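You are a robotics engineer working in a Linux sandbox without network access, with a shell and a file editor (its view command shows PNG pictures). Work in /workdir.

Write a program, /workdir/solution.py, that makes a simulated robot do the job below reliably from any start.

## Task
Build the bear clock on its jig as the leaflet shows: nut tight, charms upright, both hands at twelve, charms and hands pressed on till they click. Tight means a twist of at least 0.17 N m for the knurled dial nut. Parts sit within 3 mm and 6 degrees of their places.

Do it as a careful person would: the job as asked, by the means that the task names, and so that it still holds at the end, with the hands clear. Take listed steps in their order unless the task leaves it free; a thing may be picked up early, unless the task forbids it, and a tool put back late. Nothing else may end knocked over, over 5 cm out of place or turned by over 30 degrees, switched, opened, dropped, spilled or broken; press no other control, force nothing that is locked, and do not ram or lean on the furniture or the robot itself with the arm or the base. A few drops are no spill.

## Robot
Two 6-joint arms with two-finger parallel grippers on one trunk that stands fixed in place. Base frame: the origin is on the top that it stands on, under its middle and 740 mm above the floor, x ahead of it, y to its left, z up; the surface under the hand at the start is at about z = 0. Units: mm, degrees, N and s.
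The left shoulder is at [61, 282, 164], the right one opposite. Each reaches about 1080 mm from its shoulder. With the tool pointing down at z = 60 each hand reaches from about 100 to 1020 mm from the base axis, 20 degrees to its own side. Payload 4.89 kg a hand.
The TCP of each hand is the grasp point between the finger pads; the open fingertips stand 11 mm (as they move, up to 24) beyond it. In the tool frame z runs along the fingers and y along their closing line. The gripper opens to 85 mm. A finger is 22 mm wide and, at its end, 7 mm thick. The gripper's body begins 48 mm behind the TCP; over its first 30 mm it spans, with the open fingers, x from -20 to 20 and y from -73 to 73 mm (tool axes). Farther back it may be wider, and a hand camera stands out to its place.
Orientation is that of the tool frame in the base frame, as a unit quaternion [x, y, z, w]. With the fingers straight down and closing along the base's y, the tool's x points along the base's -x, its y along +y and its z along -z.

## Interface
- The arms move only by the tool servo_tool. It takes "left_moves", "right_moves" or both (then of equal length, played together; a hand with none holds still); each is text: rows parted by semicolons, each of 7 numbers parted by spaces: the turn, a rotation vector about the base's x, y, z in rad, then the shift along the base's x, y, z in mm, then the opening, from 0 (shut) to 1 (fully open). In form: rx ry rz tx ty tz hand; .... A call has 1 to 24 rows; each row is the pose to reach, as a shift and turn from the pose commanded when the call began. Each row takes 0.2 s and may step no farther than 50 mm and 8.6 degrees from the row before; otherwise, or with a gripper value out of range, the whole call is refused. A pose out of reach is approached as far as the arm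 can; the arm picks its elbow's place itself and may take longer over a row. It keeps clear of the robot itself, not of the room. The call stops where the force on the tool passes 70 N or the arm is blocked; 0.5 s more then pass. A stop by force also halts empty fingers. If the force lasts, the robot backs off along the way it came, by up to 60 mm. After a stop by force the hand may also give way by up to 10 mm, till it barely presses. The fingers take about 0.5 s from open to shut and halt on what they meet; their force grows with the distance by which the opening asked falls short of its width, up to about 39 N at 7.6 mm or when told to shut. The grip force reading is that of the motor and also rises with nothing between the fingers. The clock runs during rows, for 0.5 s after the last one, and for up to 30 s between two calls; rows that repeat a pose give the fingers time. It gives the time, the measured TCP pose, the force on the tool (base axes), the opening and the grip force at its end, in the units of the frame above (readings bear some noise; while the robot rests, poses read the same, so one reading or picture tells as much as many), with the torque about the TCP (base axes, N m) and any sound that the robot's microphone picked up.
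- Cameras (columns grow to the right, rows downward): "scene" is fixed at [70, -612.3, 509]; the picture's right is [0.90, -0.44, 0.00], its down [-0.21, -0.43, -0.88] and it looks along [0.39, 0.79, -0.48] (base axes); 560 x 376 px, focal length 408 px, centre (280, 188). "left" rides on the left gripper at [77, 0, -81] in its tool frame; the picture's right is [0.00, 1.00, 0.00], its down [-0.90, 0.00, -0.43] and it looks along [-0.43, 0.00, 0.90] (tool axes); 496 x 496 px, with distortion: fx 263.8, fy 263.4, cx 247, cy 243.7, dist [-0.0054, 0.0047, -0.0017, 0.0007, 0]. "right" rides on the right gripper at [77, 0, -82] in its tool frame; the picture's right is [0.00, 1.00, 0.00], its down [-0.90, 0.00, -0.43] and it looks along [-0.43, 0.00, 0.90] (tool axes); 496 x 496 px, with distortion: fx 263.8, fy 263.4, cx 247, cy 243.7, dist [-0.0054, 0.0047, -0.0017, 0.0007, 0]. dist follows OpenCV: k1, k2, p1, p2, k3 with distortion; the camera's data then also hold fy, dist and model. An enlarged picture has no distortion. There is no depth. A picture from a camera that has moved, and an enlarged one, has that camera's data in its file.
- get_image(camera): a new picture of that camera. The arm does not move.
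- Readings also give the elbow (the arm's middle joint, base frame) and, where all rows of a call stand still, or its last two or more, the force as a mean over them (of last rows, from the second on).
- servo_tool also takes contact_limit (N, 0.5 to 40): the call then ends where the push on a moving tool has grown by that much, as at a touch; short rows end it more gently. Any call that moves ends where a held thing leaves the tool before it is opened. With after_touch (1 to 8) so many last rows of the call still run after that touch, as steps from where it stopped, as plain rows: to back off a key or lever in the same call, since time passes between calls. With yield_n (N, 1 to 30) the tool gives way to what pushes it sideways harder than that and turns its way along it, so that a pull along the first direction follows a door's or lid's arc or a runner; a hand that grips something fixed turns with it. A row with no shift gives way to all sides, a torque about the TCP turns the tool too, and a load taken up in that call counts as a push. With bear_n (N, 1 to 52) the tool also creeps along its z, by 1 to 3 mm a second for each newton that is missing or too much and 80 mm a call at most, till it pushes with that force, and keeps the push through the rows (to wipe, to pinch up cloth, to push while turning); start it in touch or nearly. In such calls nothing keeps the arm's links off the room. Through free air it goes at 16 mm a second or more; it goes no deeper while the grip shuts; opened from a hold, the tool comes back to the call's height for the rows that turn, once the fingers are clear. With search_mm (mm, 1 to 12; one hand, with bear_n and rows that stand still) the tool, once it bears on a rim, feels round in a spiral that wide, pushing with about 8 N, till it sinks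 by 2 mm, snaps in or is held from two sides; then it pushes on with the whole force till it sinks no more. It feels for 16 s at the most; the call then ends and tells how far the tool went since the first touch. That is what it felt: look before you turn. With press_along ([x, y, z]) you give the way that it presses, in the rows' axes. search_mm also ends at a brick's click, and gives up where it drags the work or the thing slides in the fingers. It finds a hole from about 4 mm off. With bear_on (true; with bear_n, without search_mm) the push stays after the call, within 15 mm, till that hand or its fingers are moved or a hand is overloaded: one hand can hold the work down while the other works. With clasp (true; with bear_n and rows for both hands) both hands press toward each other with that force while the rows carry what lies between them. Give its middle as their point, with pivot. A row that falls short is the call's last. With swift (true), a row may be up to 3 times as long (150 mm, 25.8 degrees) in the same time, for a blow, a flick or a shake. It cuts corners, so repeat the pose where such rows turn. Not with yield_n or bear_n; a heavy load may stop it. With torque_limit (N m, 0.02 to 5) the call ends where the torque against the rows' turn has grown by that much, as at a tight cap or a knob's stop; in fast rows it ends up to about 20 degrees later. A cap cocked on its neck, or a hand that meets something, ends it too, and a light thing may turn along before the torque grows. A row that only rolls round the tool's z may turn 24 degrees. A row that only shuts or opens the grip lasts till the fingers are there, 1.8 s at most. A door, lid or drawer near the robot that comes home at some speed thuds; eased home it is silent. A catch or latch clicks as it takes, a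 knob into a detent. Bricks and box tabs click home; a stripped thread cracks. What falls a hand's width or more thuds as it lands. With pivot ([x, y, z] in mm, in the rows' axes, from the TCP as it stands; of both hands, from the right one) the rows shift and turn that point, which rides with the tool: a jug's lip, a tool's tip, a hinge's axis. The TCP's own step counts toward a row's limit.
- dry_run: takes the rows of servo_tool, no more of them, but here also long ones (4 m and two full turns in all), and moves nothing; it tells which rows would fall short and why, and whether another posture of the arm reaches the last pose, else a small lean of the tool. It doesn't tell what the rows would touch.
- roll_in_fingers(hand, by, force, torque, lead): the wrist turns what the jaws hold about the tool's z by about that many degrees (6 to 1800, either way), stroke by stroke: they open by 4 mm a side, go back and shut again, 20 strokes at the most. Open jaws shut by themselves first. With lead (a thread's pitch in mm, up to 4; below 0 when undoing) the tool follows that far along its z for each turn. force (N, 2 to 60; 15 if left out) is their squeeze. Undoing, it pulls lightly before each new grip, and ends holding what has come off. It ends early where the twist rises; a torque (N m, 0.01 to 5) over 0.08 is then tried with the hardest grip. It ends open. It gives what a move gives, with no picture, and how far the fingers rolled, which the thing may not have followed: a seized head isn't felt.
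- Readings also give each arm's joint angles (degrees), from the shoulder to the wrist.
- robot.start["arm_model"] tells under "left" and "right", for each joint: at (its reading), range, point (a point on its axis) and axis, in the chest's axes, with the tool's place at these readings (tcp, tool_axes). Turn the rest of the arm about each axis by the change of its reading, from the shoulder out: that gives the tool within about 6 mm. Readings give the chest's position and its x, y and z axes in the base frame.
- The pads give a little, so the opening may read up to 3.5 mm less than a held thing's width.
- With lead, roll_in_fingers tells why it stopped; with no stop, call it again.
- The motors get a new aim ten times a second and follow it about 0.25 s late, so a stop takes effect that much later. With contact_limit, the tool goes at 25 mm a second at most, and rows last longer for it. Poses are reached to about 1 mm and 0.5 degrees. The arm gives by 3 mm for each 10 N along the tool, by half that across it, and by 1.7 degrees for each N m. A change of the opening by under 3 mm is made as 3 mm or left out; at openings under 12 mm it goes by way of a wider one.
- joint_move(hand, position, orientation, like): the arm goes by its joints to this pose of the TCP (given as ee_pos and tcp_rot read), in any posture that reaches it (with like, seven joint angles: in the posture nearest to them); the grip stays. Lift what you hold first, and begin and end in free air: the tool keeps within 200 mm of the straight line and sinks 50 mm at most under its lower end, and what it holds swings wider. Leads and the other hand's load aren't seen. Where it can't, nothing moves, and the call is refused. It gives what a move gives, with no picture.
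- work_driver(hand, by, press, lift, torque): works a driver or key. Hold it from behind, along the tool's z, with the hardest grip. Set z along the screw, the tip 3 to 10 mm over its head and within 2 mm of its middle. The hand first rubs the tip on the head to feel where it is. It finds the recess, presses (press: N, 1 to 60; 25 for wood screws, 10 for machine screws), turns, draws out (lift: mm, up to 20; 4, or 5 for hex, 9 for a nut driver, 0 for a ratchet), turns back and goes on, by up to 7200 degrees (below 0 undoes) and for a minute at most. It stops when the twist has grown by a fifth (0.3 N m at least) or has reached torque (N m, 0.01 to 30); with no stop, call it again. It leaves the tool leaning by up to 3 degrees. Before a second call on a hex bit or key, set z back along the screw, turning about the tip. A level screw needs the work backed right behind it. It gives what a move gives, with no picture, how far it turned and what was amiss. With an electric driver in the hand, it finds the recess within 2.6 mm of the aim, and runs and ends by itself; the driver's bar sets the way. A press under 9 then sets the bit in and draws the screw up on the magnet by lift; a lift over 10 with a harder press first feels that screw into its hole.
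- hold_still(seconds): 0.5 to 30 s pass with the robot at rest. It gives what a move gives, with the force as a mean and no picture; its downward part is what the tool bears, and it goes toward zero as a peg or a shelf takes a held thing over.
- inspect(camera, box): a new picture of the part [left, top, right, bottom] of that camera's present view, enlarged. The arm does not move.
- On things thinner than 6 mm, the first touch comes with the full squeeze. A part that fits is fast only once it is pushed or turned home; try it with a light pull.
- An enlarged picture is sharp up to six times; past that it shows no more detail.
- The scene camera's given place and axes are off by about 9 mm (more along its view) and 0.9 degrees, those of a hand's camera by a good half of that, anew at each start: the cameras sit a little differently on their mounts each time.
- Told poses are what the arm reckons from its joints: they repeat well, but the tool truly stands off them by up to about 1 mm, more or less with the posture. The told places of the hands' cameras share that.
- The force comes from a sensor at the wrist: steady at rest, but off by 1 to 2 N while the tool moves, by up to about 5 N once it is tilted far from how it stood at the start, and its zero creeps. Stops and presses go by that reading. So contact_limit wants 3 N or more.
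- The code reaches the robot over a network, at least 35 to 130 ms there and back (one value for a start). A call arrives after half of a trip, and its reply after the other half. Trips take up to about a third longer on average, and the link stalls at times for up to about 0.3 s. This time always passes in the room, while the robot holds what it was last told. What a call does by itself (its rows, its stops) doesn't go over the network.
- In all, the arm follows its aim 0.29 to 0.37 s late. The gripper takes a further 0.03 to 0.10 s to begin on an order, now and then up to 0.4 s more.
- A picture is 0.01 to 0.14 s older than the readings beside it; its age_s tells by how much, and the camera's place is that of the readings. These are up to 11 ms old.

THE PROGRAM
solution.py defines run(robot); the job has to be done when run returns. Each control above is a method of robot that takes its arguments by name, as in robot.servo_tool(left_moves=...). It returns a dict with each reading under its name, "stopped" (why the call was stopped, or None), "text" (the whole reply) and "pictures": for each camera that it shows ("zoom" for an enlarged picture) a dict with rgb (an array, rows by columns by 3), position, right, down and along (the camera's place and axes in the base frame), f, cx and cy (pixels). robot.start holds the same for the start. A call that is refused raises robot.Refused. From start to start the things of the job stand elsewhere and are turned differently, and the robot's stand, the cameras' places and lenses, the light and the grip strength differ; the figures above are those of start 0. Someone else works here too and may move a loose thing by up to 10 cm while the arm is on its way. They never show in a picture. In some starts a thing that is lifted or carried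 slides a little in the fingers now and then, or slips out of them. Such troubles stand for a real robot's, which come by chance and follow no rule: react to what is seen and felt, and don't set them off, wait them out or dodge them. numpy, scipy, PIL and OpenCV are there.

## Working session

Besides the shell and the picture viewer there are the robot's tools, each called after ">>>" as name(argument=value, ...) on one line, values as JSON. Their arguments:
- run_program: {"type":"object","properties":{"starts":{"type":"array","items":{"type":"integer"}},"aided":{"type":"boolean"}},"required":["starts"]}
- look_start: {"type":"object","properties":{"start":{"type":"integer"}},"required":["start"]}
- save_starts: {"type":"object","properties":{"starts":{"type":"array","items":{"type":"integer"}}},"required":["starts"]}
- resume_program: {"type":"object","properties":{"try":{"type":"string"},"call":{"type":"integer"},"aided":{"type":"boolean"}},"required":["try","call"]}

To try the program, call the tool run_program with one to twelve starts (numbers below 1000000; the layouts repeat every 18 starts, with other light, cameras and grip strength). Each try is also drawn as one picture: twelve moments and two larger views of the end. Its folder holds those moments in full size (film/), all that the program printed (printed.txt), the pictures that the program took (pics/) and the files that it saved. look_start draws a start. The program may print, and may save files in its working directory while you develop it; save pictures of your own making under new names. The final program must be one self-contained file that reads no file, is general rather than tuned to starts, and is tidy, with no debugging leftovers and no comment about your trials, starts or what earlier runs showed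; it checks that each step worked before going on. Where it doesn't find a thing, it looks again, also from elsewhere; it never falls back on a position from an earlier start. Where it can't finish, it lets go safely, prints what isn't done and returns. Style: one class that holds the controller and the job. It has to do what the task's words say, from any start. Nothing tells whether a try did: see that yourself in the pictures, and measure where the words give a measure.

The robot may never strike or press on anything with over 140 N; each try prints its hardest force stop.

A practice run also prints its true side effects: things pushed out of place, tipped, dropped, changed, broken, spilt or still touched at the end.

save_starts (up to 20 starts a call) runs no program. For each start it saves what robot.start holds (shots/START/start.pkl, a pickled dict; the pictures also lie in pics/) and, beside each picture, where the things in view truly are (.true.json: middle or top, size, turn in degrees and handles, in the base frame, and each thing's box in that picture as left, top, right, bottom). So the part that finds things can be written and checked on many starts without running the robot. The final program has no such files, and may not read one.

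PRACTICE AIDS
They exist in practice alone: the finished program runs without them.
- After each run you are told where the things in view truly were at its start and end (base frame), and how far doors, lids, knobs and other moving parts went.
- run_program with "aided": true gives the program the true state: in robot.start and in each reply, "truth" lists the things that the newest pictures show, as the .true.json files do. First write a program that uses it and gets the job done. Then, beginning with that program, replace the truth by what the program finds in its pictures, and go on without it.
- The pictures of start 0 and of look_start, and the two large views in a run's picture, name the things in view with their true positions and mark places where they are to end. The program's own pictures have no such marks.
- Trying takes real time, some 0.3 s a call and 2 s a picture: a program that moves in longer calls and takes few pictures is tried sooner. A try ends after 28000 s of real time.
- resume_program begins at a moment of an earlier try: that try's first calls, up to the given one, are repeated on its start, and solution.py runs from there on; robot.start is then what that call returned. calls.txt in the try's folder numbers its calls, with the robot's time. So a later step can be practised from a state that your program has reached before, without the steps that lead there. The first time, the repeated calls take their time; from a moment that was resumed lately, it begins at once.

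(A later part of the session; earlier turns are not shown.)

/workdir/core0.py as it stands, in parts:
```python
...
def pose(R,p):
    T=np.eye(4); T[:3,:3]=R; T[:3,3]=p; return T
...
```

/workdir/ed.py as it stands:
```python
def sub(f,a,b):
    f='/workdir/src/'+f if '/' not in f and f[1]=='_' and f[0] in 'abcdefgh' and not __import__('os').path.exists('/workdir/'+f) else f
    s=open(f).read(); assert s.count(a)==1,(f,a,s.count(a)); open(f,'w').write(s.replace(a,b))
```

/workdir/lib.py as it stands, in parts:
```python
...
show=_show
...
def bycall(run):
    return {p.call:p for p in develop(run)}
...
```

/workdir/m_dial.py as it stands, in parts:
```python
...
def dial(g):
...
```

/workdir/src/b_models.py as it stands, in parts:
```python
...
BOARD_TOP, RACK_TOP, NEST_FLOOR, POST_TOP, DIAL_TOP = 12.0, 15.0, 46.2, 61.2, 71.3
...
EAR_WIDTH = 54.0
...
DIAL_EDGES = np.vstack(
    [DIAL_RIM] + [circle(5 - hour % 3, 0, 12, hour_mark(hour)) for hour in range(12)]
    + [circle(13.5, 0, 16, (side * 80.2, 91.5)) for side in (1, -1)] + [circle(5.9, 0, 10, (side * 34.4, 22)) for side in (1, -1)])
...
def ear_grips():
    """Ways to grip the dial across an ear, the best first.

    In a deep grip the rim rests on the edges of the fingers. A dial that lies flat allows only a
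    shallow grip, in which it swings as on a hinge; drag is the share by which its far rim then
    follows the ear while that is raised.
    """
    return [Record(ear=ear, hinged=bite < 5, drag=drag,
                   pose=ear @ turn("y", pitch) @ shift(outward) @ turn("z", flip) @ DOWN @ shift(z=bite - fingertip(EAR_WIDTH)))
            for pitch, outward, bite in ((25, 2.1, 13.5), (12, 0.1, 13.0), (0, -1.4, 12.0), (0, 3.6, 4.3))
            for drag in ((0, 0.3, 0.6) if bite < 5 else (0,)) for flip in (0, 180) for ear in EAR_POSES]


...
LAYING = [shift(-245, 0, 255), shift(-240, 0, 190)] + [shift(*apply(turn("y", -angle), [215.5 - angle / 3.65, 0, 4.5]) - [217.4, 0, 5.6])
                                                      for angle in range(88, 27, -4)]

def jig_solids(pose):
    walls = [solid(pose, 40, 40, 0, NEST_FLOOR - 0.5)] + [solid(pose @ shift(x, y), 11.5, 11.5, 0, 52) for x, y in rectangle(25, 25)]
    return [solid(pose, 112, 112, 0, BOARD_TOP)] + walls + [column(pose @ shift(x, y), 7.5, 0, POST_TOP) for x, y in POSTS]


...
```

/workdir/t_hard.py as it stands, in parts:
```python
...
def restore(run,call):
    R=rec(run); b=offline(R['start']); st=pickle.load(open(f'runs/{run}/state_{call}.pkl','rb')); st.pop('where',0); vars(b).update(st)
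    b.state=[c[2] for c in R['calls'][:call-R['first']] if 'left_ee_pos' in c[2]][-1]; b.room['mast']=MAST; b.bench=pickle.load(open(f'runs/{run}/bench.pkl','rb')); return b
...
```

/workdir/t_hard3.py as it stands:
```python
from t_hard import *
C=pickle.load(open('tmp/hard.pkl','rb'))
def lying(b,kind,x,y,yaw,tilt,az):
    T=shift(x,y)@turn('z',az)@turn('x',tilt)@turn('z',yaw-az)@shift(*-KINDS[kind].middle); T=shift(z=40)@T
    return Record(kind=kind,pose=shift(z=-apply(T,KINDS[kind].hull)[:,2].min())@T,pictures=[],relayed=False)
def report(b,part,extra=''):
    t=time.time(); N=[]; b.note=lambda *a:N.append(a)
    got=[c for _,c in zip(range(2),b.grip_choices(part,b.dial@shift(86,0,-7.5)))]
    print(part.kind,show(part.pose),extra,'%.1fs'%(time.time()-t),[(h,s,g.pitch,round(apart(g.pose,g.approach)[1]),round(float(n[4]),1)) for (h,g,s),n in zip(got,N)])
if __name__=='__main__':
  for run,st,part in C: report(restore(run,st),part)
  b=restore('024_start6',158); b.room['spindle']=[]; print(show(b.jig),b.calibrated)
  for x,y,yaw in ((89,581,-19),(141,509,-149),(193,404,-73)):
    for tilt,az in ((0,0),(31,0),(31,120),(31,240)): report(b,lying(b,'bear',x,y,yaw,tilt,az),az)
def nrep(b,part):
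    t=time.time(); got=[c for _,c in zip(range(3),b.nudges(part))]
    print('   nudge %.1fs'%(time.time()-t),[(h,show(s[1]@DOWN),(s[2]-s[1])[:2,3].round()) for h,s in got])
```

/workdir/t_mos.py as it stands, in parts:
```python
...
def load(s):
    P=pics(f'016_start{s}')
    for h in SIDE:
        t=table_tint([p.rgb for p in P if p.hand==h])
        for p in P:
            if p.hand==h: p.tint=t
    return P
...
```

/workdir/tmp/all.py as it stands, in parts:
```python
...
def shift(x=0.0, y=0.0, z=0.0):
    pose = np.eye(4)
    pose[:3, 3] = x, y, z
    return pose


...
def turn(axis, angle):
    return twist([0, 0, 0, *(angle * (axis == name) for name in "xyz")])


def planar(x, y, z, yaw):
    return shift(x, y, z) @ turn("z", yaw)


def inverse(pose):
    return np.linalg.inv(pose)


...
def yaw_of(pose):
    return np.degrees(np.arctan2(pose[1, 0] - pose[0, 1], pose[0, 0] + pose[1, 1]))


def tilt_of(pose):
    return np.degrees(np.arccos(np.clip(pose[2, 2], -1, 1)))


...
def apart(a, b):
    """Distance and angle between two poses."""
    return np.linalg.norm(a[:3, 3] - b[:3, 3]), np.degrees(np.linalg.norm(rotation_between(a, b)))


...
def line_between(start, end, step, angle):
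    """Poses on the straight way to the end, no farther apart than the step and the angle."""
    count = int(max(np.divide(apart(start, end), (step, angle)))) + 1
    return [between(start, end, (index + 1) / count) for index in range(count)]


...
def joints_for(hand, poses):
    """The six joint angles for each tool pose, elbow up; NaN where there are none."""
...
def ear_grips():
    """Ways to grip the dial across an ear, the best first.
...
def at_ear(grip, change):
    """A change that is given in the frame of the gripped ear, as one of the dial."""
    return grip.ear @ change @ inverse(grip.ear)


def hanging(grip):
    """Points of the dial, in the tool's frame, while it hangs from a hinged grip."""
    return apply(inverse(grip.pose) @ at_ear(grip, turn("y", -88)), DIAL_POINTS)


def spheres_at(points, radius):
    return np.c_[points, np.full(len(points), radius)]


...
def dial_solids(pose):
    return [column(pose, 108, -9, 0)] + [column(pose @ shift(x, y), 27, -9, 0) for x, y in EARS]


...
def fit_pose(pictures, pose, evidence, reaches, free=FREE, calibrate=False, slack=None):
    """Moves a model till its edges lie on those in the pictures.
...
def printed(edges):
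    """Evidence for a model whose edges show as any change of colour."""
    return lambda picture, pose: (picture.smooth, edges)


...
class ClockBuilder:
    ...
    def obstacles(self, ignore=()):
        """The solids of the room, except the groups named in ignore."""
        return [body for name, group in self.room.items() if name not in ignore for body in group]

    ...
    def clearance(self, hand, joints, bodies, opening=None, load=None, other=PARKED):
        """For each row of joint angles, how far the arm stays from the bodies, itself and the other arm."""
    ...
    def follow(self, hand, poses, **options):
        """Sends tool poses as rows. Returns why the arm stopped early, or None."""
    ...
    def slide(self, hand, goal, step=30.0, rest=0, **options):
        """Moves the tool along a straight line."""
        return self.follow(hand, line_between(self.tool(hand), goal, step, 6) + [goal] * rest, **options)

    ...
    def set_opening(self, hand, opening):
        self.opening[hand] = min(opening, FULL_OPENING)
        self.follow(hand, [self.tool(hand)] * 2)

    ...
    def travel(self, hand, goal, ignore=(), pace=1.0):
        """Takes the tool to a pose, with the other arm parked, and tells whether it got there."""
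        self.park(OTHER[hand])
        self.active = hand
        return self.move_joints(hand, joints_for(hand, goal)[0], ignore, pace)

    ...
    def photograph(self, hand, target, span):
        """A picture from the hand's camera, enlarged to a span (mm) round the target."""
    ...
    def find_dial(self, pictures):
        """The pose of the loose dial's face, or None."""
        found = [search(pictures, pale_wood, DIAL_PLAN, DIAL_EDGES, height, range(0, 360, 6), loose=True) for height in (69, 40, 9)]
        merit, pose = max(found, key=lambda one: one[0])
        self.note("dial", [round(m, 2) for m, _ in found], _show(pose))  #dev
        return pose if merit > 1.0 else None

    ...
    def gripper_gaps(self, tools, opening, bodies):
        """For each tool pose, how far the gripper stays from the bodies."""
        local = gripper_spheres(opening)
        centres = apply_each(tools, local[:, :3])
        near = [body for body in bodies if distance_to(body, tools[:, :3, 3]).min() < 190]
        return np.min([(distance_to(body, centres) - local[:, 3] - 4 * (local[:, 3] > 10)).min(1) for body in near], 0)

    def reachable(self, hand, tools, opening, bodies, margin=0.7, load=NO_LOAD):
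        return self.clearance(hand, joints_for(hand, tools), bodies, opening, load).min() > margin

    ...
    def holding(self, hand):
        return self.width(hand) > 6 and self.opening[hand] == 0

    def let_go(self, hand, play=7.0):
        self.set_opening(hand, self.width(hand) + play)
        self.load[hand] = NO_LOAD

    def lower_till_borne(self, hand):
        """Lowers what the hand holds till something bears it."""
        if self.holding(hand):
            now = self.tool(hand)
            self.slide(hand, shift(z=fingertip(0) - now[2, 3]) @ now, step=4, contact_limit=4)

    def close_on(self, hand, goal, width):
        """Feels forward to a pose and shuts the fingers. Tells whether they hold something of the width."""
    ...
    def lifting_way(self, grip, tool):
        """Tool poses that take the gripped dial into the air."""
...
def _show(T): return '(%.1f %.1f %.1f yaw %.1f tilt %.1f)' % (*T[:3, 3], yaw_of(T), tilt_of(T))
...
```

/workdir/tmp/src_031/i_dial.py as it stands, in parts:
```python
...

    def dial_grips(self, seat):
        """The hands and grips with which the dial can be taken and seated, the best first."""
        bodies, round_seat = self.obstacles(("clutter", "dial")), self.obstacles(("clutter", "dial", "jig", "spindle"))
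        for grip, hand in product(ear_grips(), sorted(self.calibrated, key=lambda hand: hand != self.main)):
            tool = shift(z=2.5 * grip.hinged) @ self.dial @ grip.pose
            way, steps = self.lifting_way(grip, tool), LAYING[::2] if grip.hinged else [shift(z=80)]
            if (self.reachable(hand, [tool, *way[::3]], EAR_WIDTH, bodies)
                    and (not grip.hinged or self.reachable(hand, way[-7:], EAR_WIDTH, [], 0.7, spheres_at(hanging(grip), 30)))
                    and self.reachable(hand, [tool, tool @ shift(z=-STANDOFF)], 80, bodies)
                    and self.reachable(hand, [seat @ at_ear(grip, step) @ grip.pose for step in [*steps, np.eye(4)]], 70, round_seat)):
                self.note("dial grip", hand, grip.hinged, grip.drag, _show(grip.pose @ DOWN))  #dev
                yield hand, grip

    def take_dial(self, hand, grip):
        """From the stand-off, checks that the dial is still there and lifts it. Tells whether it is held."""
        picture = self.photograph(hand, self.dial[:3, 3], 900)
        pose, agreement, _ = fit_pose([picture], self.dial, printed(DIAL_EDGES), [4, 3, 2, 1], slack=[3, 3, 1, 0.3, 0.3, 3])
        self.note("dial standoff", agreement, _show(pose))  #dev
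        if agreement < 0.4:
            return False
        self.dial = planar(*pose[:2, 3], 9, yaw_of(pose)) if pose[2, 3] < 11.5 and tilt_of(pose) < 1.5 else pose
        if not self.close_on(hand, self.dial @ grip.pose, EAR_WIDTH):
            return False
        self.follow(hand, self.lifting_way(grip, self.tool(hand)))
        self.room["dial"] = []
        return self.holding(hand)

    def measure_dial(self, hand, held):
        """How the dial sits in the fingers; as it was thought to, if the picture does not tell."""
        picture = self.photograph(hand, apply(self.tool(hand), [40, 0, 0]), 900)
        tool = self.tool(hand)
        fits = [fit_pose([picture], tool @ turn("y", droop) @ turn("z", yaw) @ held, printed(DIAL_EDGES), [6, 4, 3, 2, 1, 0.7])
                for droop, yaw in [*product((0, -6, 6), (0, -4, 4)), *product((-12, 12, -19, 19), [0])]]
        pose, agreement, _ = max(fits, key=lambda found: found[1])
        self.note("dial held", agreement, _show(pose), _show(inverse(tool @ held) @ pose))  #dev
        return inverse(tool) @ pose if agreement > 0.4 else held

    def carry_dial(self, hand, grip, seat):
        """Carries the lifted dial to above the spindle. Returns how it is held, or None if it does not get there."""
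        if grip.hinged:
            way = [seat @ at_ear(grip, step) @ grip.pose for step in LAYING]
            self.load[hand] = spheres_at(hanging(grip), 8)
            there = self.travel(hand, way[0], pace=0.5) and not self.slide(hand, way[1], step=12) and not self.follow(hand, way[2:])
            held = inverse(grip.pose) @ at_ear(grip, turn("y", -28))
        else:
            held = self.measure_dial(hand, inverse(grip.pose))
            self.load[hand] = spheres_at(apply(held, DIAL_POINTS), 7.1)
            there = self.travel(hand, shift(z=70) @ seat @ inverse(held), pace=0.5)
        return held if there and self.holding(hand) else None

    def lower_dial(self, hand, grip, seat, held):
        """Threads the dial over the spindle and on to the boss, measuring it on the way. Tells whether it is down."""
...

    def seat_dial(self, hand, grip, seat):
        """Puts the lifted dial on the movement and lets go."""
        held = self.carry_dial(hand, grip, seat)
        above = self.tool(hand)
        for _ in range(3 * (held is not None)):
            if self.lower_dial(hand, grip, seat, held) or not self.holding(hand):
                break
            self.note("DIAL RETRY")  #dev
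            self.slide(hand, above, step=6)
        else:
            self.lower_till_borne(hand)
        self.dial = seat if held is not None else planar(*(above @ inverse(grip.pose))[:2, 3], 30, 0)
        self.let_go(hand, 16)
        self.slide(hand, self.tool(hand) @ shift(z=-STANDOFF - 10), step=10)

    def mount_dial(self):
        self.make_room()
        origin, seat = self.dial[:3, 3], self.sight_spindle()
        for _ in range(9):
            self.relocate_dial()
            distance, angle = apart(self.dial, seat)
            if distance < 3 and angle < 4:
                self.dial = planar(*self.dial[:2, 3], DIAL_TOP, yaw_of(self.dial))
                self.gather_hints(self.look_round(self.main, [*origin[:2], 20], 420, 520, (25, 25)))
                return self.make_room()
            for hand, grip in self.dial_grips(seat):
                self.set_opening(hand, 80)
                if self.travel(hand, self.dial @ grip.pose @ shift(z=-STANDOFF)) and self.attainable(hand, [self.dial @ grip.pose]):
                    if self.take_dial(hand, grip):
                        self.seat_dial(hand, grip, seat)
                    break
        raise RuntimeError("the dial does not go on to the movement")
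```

View /workdir/tmp/a.png

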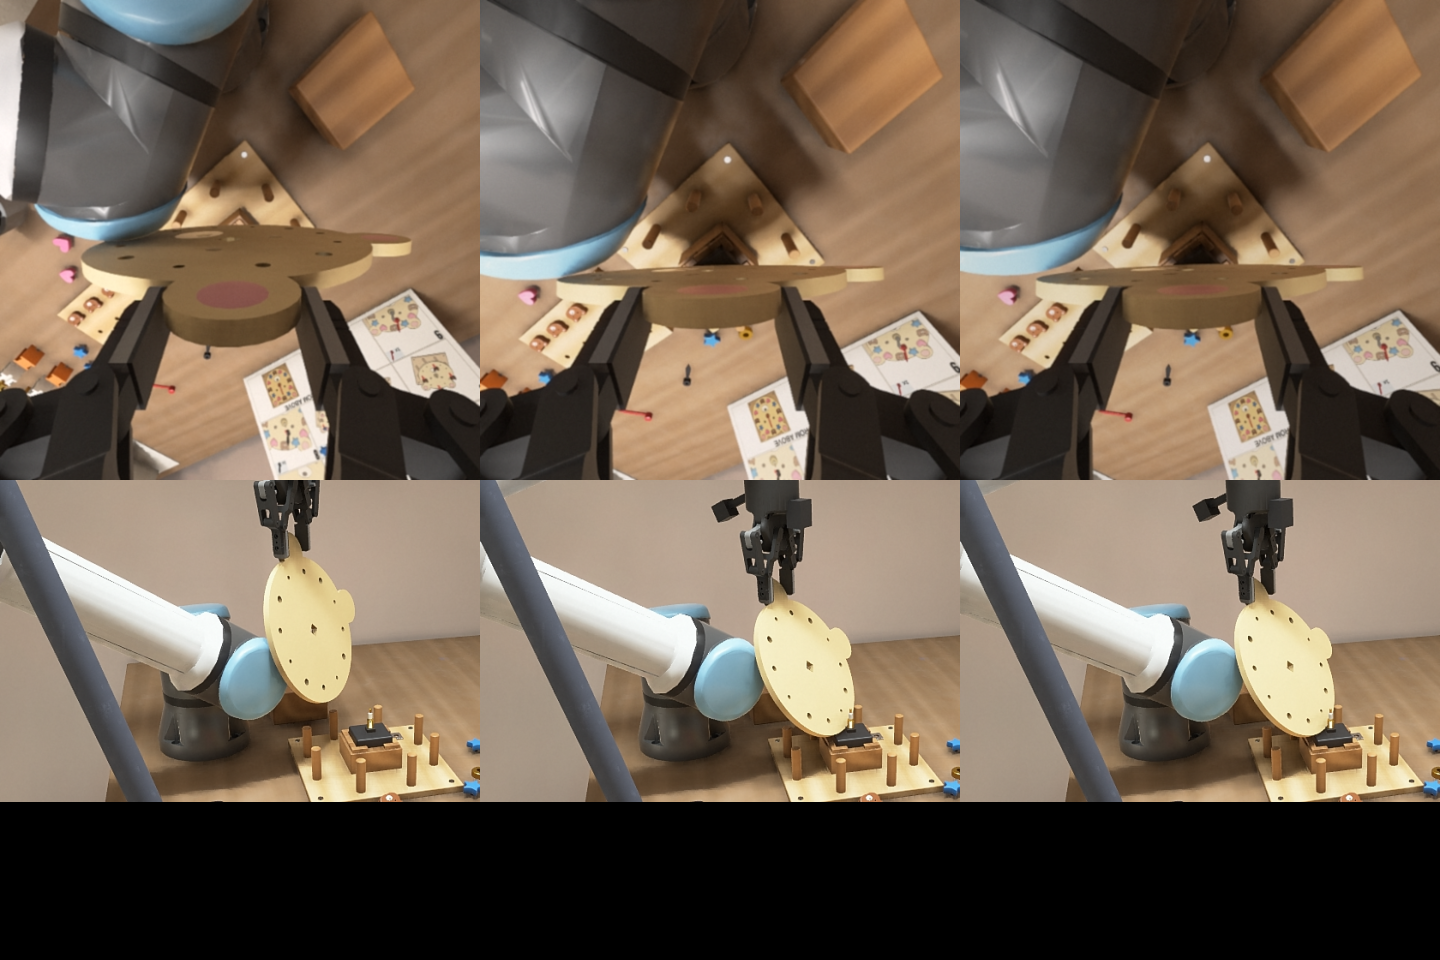

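```bash
cd /workdir && export OMP_NUM_THREADS=1; cat t_s1.py | head -40; sed -n 1,14p t_hard.py; cat > t_g75.py <<'E'
from t_hard import *
b=restore('037_start75')
P=bycall('037_start75')
b.dial=b.find_dial([P[113],P[116]]); b.room['dial']=dial_solids(b.dial); print(show(b.dial),[ (b.dial@e)[:3,3] for e in EAR_POSES], b.room.keys())
seat=b.jig@shift(z=DIAL_TOP)
bodies, round_seat = b.obstacles(("clutter", "dial")), b.obstacles(("clutter", "dial", "jig", "spindle"))
for grip,hand in product(ear_grips(),SIDE):
    if grip.drag: continue
    tool = shift(z=2.5 * grip.hinged) @ b.dial @ grip.pose
    way, steps = b.lifting_way(grip, tool), LAYING[::2] if grip.hinged else [shift(z=80)]
    c=lambda t,o,B,l=NO_LOAD: b.clearance(hand,joints_for(hand,t),B,o,l).min()
    print(hand,show(grip.pose@DOWN),'%.0f %.0f %.0f'%(c([tool,*way[::3]],54,bodies),c([tool,tool@shift(z=-40)],80,bodies),c([seat @ at_ear(grip, step) @ grip.pose for step in [*steps, np.eye(4)]],70,round_seat)),[k for k,g in b.room.items() if k not in('clutter','dial') and g and b.gripper_gaps(tool[None],80,g+b.room['table'])[0]<1])
E
python3 t_g75.py
```

```text
from t_hard3 import *
P=pickle.load(open('tmp/d62.pkl','rb'))
b=restore('030_start62',95)
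for G in (P,P[:2]):
    t=time.time(); p=b.find_dial(G); print('d62',len(G),p is not None and show(p),round(time.time()-t,1))
for s in (56,58,62,63,69,70):
    run='030_start%d'%s; st=sorted(int(f.split('_')[-1][:-4]) for f in glob.glob(f'runs/{run}/state_*.pkl'))[1]
    b=restore(run,st); b.note=lambda *a:None; b.room.setdefault('mounted',[])
    seat=planar(*b.jig[:2,3],DIAL_TOP,yaw_of(b.jig))
    t=time.time(); G=[(h,g.hinged,g.drag) for _,(h,g) in zip(range(4),b.dial_grips(seat))]
    print(s,s%18,show(b.dial),G,round(time.time()-t,1))
from lib import *
from collections import Counter
def restore(run,call):
    R=rec(run); b=offline(R['start']); st=pickle.load(open(f'runs/{run}/state_{call}.pkl','rb')); st.pop('where',0); vars(b).update(st)
    b.state=[c[2] for c in R['calls'][:call-R['first']] if 'left_ee_pos' in c[2]][-1]; b.room['mast']=MAST; b.bench=pickle.load(open(f'runs/{run}/bench.pkl','rb')); return b
def exam(run,b,kind,call):
    P=[p for p in develop(run) if p.call<=call][-2:]; views=[]
    for p in P:
        s=sorted(b.sightings(p,kind),key=lambda s:np.linalg.norm(s.place-p.target)); views+=[(p,s[0].outline)] if s else []
    pose,m=b.recognise(kind,P,views,P[-1].target); g=b.floating(kind,pose)
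    return Record(kind=kind,pose=shift(z=-g*(g<2.5))@pose,pictures=P,relayed=False)
if __name__=='__main__':
  if not os.path.exists('tmp/hard.pkl'):
    C=[]Traceback (most recent call last):
  File "/workdir/t_g75.py", line 2, in <module>
    b=restore('037_start75')
TypeError: restore() missing 1 required positional argument: 'call'
```

```bash
cd /workdir && export OMP_NUM_THREADS=1; sed -i "s/restore('037_start75')/restore('037_start75',80)/" t_g75.py; python3 t_g75.py
```

```text
dial [np.float64(1.4), np.float64(1.47), 0.0] (408.6 56.3 53.7 yaw -127.9 tilt 21.4)
(408.6 56.3 53.7 yaw -127.9 tilt 21.4) [array([424.61, -51.85,  14.97]), array([519.21,  68.04,  20.9 ])] dict_keys(['table', 'mast', 'mounted', 'clutter', 'unexplored', 'walls', 'jig', 'dial', 'block', 'rack', 'leaflet', 'movement', 'spindle'])
left (79.5 90.6 0.5 yaw 48.8 tilt 25.0) -11 -8 53 ['table', 'mast', 'unexplored', 'walls', 'jig', 'block', 'rack', 'leaflet', 'spindle']
right (79.5 90.6 0.5 yaw 48.8 tilt 25.0) -11 -8 44 ['table', 'mast', 'unexplored', 'walls', 'jig', 'block', 'rack', 'leaflet', 'spindle']
left (-79.5 90.6 0.5 yaw 131.2 tilt 25.0) -37 -47 53 ['table', 'mast', 'unexplored', 'walls', 'jig', 'block', 'rack', 'leaflet', 'spindle']
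right (-79.5 90.6 0.5 yaw 131.2 tilt 25.0) -37 -47 44 ['table', 'mast', 'unexplored', 'walls', 'jig', 'block', 'rack', 'leaflet', 'spindle']
left (79.5 90.6 0.5 yaw -131.2 tilt 25.0) -11 -8 -inf ['table', 'mast', 'unexplored', 'walls', 'jig', 'block', 'rack', 'leaflet', 'spindle']
right (79.5 90.6 0.5 yaw -131.2 tilt 25.0) -11 -8 44 ['table', 'mast', 'unexplored', 'walls', 'jig', 'block', 'rack', 'leaflet', 'spindle']
left (-79.5 90.6 0.5 yaw -48.8 tilt 25.0) -63 -72 53 ['table', 'mast', 'unexplored', 'walls', 'jig', 'block', 'rack', 'leaflet', 'spindle']
right (-79.5 90.6 0.5 yaw -48.8 tilt 25.0) -inf -inf -inf ['table', 'mast', 'unexplored', 'walls', 'jig', 'block', 'rack', 'leaflet', 'spindle']
left (77.4 88.3 2.3 yaw 48.8 tilt 12.0) -9 -5 56 ['table', 'mast', 'unexplored', 'walls', 'jig', 'block', 'rack', 'leaflet', 'spindle']
right (77.4 88.3 2.3 yaw 48.8 tilt 12.0) -9 -5 44 ['table', 'mast', 'unexplored', 'walls', 'jig', 'block', 'rack', 'leaflet', 'spindle']
left (-77.4 88.3 2.3 yaw 131.2 tilt 12.0) -4 -1 56 ['table', 'mast', 'unexplored', 'walls', 'jig', 'block', 'rack', 'leaflet', 'spindle']
right (-77.4 88.3 2.3 yaw 131.2 tilt 12.0) -4 -1 44 ['table', 'mast', 'unexplored', 'walls', 'jig', 'block', 'rack', 'leaflet', 'spindle']
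left (77.4 88.3 2.3 yaw -131.3 tilt 12.0) -9 -5 56 ['table', 'mast', 'unexplored', 'walls', 'jig', 'block', 'rack', 'leaflet', 'spindle']
right (77.4 88.3 2.3 yaw -131.3 tilt 12.0) -9 -5 44 ['table', 'mast', 'unexplored', 'walls', 'jig', 'block', 'rack', 'leaflet', 'spindle']
left (-77.4 88.3 2.3 yaw -48.8 tilt 12.0) -40 -41 56 ['table', 'mast', 'unexplored', 'walls', 'jig', 'block', 'rack', 'leaflet', 'spindle']
right (-77.4 88.3 2.3 yaw -48.8 tilt 12.0) -40 -41 44 ['table', 'mast', 'unexplored', 'walls', 'jig', 'block', 'rack', 'leaflet', 'spindle']
left (75.5 86.1 3.5 yaw 48.8 tilt 0.0) -6 -2 59 ['table', 'mast', 'unexplored', 'walls', 'jig', 'block', 'rack', 'leaflet', 'spindle']
right (75.5 86.1 3.5 yaw 48.8 tilt 0.0) -6 -2 44 ['table', 'mast', 'unexplored', 'walls', 'jig', 'block', 'rack', 'leaflet', 'spindle']
left (-75.5 86.1 3.5 yaw 131.2 tilt 0.0) -2 2 59 []
right (-75.5 86.1 3.5 yaw 131.2 tilt 0.0) -2 2 44 []
left (75.5 86.1 3.5 yaw -131.3 tilt 0.0) -6 -2 59 ['table', 'mast', 'unexplored', 'walls', 'jig', 'block', 'rack', 'leaflet', 'spindle']
right (75.5 86.1 3.5 yaw -131.3 tilt 0.0) -6 -2 44 ['table', 'mast', 'unexplored', 'walls', 'jig', 'block', 'rack', 'leaflet', 'spindle']
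left (-75.5 86.1 3.5 yaw -48.8 tilt 0.0) -16 -16 59 ['leaflet']
right (-75.5 86.1 3.5 yaw -48.8 tilt 0.0) -16 -16 44 ['leaflet']
left (78.8 89.8 11.2 yaw 48.8 tilt 0.0) 2 6 67 []
right (78.8 89.8 11.2 yaw 48.8 tilt 0.0) 2 6 44 []
left (-78.8 89.8 11.2 yaw 131.2 tilt 0.0) 7 10 67 []
right (-78.8 89.8 11.2 yaw 131.2 tilt 0.0) 7 10 44 []
left (78.8 89.8 11.2 yaw -131.3 tilt 0.0) 2 6 67 []
right (78.8 89.8 11.2 yaw -131.3 tilt 0.0) 2 6 44 []
left (-78.8 89.8 11.2 yaw -48.8 tilt 0.0) -18 -18 67 ['leaflet']
right (-78.8 89.8 11.2 yaw -48.8 tilt 0.0) -18 -18 44 ['leaflet']
```

```bash
cd /workdir && export OMP_NUM_THREADS=1; cat > t_lay2.py <<'E'
from t_hard import *
J={}
for run in sorted(glob.glob('runs/03[01]_start*')):
    run=run[5:]; st=sorted(int(f.split('_')[-1][:-4]) for f in glob.glob(f'runs/{run}/state_*.pkl'))[1]
    b=restore(run,st); key=tuple((b.jig[:2,3]/10).round())
    if key in J: continue
    J[key]=1; b.room.setdefault('mounted',[]); seat=b.jig@shift(z=DIAL_TOP); out=[]
    for grip,hand in product([g for g in ear_grips() if g.hinged and not g.drag],SIDE):
        T=[seat@at_ear(grip,s)@grip.pose for s in LAYING]
        out.append('%s%4.0f/%4.0f'%(hand[0],b.clearance(hand,joints_for(hand,T[:2]),[],54,spheres_at(hanging(grip),8)).min(),b.clearance(hand,joints_for(hand,T),[],54,NO_LOAD).min()))
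    print(run,b.jig[:2,3].round(),b.calibrated,*out)
E
python3 t_lay2.py; grep -h "dial grip.*True" runs/02[3-9]*/log.txt runs/03[0-6]*/log.txt | cut -c12- | sort | uniq -c
```

```text
030_start56 [305. 359.] {'right', 'left'} l -75/  30 r-inf/-inf l  -8/  76 r  13/-inf l -75/  30 r-inf/-inf l  -8/  76 r  13/-inf
030_start61 [254. 710.] {'left', 'right'} l  77/  75 r-inf/-inf l  -6/  75 r-inf/-inf l  77/  75 r-inf/-inf l  -6/  75 r-inf/-inf
030_start67 [305. 359.] {'left', 'right'} l -75/  30 r-inf/-inf l  -8/  76 r  13/-inf l -75/  30 r-inf/-inf l  -8/  76 r  13/-inf
030_start68 [306. 260.] {'right', 'left'} l -76/  47 r  57/  76 l  61/  76 r  77/  77 l -76/  47 r  57/  76 l  61/  76 r  77/  77
030_start69 [256. 309.] {'right', 'left'} l-inf/-inf r-inf/-inf l -15/  72 r  29/  78 l-inf/-inf r-inf/-inf l -15/  76 r  29/  78
030_start70 [304. 261.] {'right', 'left'} l -80/  45 r  55/  76 l  59/  76 r  77/  77 l -80/  45 r  55/  76 l  59/  76 r  77/  77
031_start75 [305. 158.] {'left', 'right'} l  61/  75 r  78/  75 l  77/  75 r  77/  76 l  61/  75 r  78/  75 l  77/  75 r  77/  76
031_start78 [255. 811.] {'left', 'right'} l  77/  75 r-inf/-inf l  78/  75 r-inf/-inf l  77/  75 r-inf/-inf l  78/  75 r-inf/-inf
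      5  dial grip left True (-78.8 89.8 11.2 yaw 131.2 tilt 0.0)
      1  dial grip left True 0 (-78.8 89.8 11.2 yaw 131.2 tilt 0.0)
      1  dial grip left True 0.3 (-78.8 89.8 11.2 yaw 131.2 tilt 0.0)
```

```bash
cd /workdir && export OMP_NUM_THREADS=1; python3 - <<'E'
from ed import sub
f='/workdir/src/i_dial.py'
s=open(f).read()
a=s.index('    def dial_grips'); b=s.index('    def measure_dial')
s=s[:a]+'''    def dial_grips(self, seat):
        """The ways in which the dial can be taken and seated, the best first: (seat, grip, hand).

        Where nothing else is left, the seat is one a quarter or half turn off, to take the dial from anew.
        """
        def failures(choice):
            ends = [pose @ choice[1].pose for pose in (self.dial, choice[0])]
            return sum(apart(end, failed)[0] < 25 for end in ends for failed in self.failed_grips)

        bodies, round_seat = self.obstacles(("clutter", "dial")), self.obstacles(("clutter", "dial", "jig", "spindle"))
        seats, hands = [seat @ turn("z", yaw) for yaw in (0, 90, -90, 180)], sorted(self.calibrated, key=lambda hand: hand != self.main)
        for goal, grip, hand in sorted(product(seats, ear_grips(), hands), key=failures):
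            tool = shift(z=2.5 * grip.hinged) @ self.dial @ grip.pose
            up, down = self.lifting_way(grip, tool), laying_way(grip, goal)
            if (self.reachable(hand, [tool, tool @ shift(z=-STANDOFF)], grip.opening, bodies)
                    and self.reachable(hand, [tool, *up[::3]], EAR_WIDTH, bodies)
                    and self.reachable(hand, [*down[::2], goal @ grip.pose], 70, round_seat)
                    and (not grip.hinged or self.reachable(hand, up[-7:], EAR_WIDTH, [], 0.7, spheres_at(hanging(grip), 30))
                         and self.reachable(hand, down[:2], EAR_WIDTH, [], -12, spheres_at(hanging(grip), 8)))):
                self.note("dial grip", hand, grip.hinged, grip.drag, _show(grip.pose @ DOWN), "seat turned", round(yaw_of(inverse(seat) @ goal)))  #dev
                yield goal, grip, hand

    def take_dial(self, hand, grip):
        """From the stand-off, checks that the dial is still there and lifts it. Returns the way it took, if it is held."""
        picture = self.photograph(hand, self.dial[:3, 3], 900)
        pose, agreement, _ = fit_pose([picture], self.dial, printed(DIAL_EDGES), [4, 3, 2, 1], slack=[3, 3, 1, 0.3, 0.3, 3])
        self.note("dial standoff", agreement, _show(pose))  #dev
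        if agreement < 0.4:
            return None
        self.dial = planar(*pose[:2, 3], 9, yaw_of(pose)) if pose[2, 3] < 11.5 and tilt_of(pose) < 1.5 else pose
        if not self.close_on(hand, self.dial @ grip.pose, EAR_WIDTH):
            return None
        way = [self.tool(hand), *self.lifting_way(grip, self.tool(hand))]
        self.follow(hand, way[1:])
        self.room["dial"] = []
        return way if self.holding(hand) else None

'''+s[b:]
s=s.replace('''        if grip.hinged:
            way = [seat @ at_ear(grip, step) @ grip.pose for step in LAYING]
            self.load[hand] = spheres_at(hanging(grip), 8)
            there = self.travel(hand, way[0], pace=0.5) and not self.slide(hand, way[1], step=12) and not self.follow(hand, way[2:])
            held''','''        if grip.hinged:
            over, down, *way = laying_way(grip, seat)
            self.load[hand] = spheres_at(hanging(grip), 8)
            there = self.travel(hand, over, pace=0.5)
            if there and self.follow(hand, line_between(over, down, 12, 6) + way, contact_limit=10):
                there = False
                self.slide(hand, over, step=8)
            held''')
a=s.index('    def seat_dial'); b=s.index('    def mount_dial')
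s=s[:a]+'''    def seat_dial(self, hand, grip, seat, way_up):
        """Puts the lifted dial on the movement and lets go; if it does not get there, puts it back."""
        held = self.carry_dial(hand, grip, seat)
        above = self.tool(hand)
        if held is not None:
            self.dial = seat
            for _ in range(3):
                if self.lower_dial(hand, grip, seat, held) or not self.holding(hand):
                    break
                self.note("DIAL RETRY")  #dev
                self.slide(hand, above, step=6)
            else:
                self.lower_till_borne(hand)
        elif self.holding(hand) and self.travel(hand, way_up[-1], pace=0.5):
            self.note("DIAL PUT BACK")  #dev
            self.failed_grips.append(seat @ grip.pose)
            self.follow(hand, way_up[::-1], contact_limit=10)
        else:
            self.dial = planar(*(self.tool(hand) @ inverse(grip.pose))[:2, 3], 30, 0)
            self.lower_till_borne(hand)
        self.let_go(hand, 16)
        self.slide(hand, self.tool(hand) @ shift(z=-STANDOFF - 10), step=10)

'''+s[b:]
s=s.replace('''            for hand, grip in self.dial_grips(seat):
                self.set_opening(hand, 80)
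''','''            for goal, grip, hand in self.dial_grips(seat):
                self.set_opening(hand, grip.opening)
''').replace('''                    if self.take_dial(hand, grip):
                        self.seat_dial(hand, grip, seat)
''','''                    way = self.take_dial(hand, grip)
                    if way:
                        self.seat_dial(hand, grip, goal, way)
''')
open(f,'w').write(s)
sub('/workdir/src/b_models.py','Record(ear=ear, hinged=bite < 5, drag=drag,','Record(ear=ear, hinged=bite < 5, drag=drag, opening=70 if bite < 5 else 80,')
sub('/workdir/src/b_models.py','''

def jig_solids(pose):''','''

def laying_way(grip, seat):
    """Tool poses that bring the gripped dial to above its seat."""
    return [seat @ at_ear(grip, step) @ grip.pose for step in (LAYING if grip.hinged else [shift(z=80)])]


def jig_solids(pose):''')
E
cat > t_s3.py <<'E'
from t_hard import *
for run in sorted(glob.glob('runs/03[01]_start*')):
    run=run[5:]; st=sorted(int(f.split('_')[-1][:-4]) for f in glob.glob(f'runs/{run}/state_*.pkl'))[1]
    b=restore(run,st); b.note=lambda *a:None; b.room.setdefault('mounted',[]); b.failed_grips=[]
    seat=planar(*b.jig[:2,3],DIAL_TOP,yaw_of(b.jig))
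    t=time.time(); G=['%s%s%d/%d'%(h[0],'H' if g.hinged else 'D',g.ear[0,3]<0,round(yaw_of(inverse(seat)@s))) for _,(s,g,h) in zip(range(5),b.dial_grips(seat))]
    print(run,int(run[9:])%18,show(b.dial),*G,round(time.time()-t,1))
E
python3 t_s3.py | sed 's/yaw//;s/tilt//'
```

```text
030_start56 2 (337.2 636.4 69.9  -106.4  0.2) lD0/0 lD1/0 lD0/0 lD0/0 lD1/0 0.1
030_start58 4 (229.0 640.2 69.9  -90.2  0.2) lD0/0 lD1/0 lD0/0 lD0/0 lD1/0 0.1
030_start61 7 (145.3 1026.1 69.8  -65.1  0.2) lD0/0 lD1/0 lD0/0 lD1/0 lD0/0 0.1
030_start62 8 (275.1 613.2 51.9  -83.7  19.9) lH1/0 lH1/0 lH0/-90 lH0/-90 lH0/-90 0.7
030_start63 9 (241.9 605.4 69.2  -78.4  0.3) lD0/0 lD1/0 lD0/0 lD0/0 lD1/0 0.2
030_start64 10 (346.1 693.4 69.7  -118.8  0.0) lD0/0 lD1/0 lD0/0 lD0/0 lD1/0 0.2
030_start65 11 (387.6 640.1 69.8  -101.3  0.1) lD0/0 lD1/0 lD0/0 lD0/0 lD1/0 0.1
030_start67 13 (300.9 652.3 69.5  -109.4  0.0) lD0/0 lD1/0 lD0/0 lD0/0 lD1/0 0.1
030_start68 14 (265.6 541.1 69.7  -114.0  0.1) lD0/0 rD0/0 lD1/0 lD0/0 rD0/0 0.1
030_start69 15 (209.4 562.3 70.2  -106.9  0.2) lD0/0 rD0/0 lD1/0 lD0/0 rD0/0 0.1
030_start70 16 (400.0 558.4 69.6  -84.0  0.1) lD0/0 lD1/0 lD0/0 lD1/0 lD0/0 0.1
030_start71 17 (301.9 596.3 69.9  -124.1  0.1) lD0/0 rD0/0 lD1/0 lD0/0 rD0/0 0.1
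031_start58 4 (229.1 640.2 69.4  -90.2  0.4) lD0/0 lD1/0 lD0/0 lD0/0 lD1/0 0.1
031_start61 7 (145.1 1026.1 69.8  -65.1  0.3) lD0/0 lD1/0 lD0/0 lD1/0 lD0/0 0.1
031_start62 8 (275.1 613.3 51.9  -83.7  19.9) lH1/0 lH1/0 lH0/-90 lH0/-90 lH0/-90 0.7
031_start65 11 (387.3 639.8 69.7  -101.4  0.1) lD0/0 lD1/0 lD0/0 lD0/0 lD1/0 0.1
031_start67 13 (301.3 652.1 69.6  -109.4  0.1) lD0/0 lD1/0 lD0/0 lD0/0 lD1/0 0.1
031_start69 15 (209.6 562.4 69.8  -107.0  0.3) lD0/0 rD0/0 lD1/0 lD0/0 rD0/0 0.1
031_start71 17 (301.8 596.2 69.8  -124.0  0.2) lD0/0 rD0/0 lD1/0 lD0/0 rD0/0 0.1
031_start72 0 (258.5 582.4 70.2  -55.0  0.1) lD0/0 lD0/0 lD0/0 lD1/0 lD0/0 0.1
031_start73 1 (266.0 531.6 70.1  -85.0  0.0) lD0/0 lD1/0 lD0/0 lD0/0 lD1/0 0.1
031_start75 3 (498.6 447.5 9.7  141.0  0.2) lH1/0 lH0/0 lH1/0 lH0/0 lH1/0 0.4
031_start77 5 (379.4 505.2 69.9  -89.3  0.0) lD0/0 lD1/0 lD0/0 lD0/0 lD1/0 0.1
031_start78 6 (315.3 1052.9 69.8  -79.7  0.1) lD0/0 lD0/0 lD0/0 lD1/0 lD0/0 0.1
```

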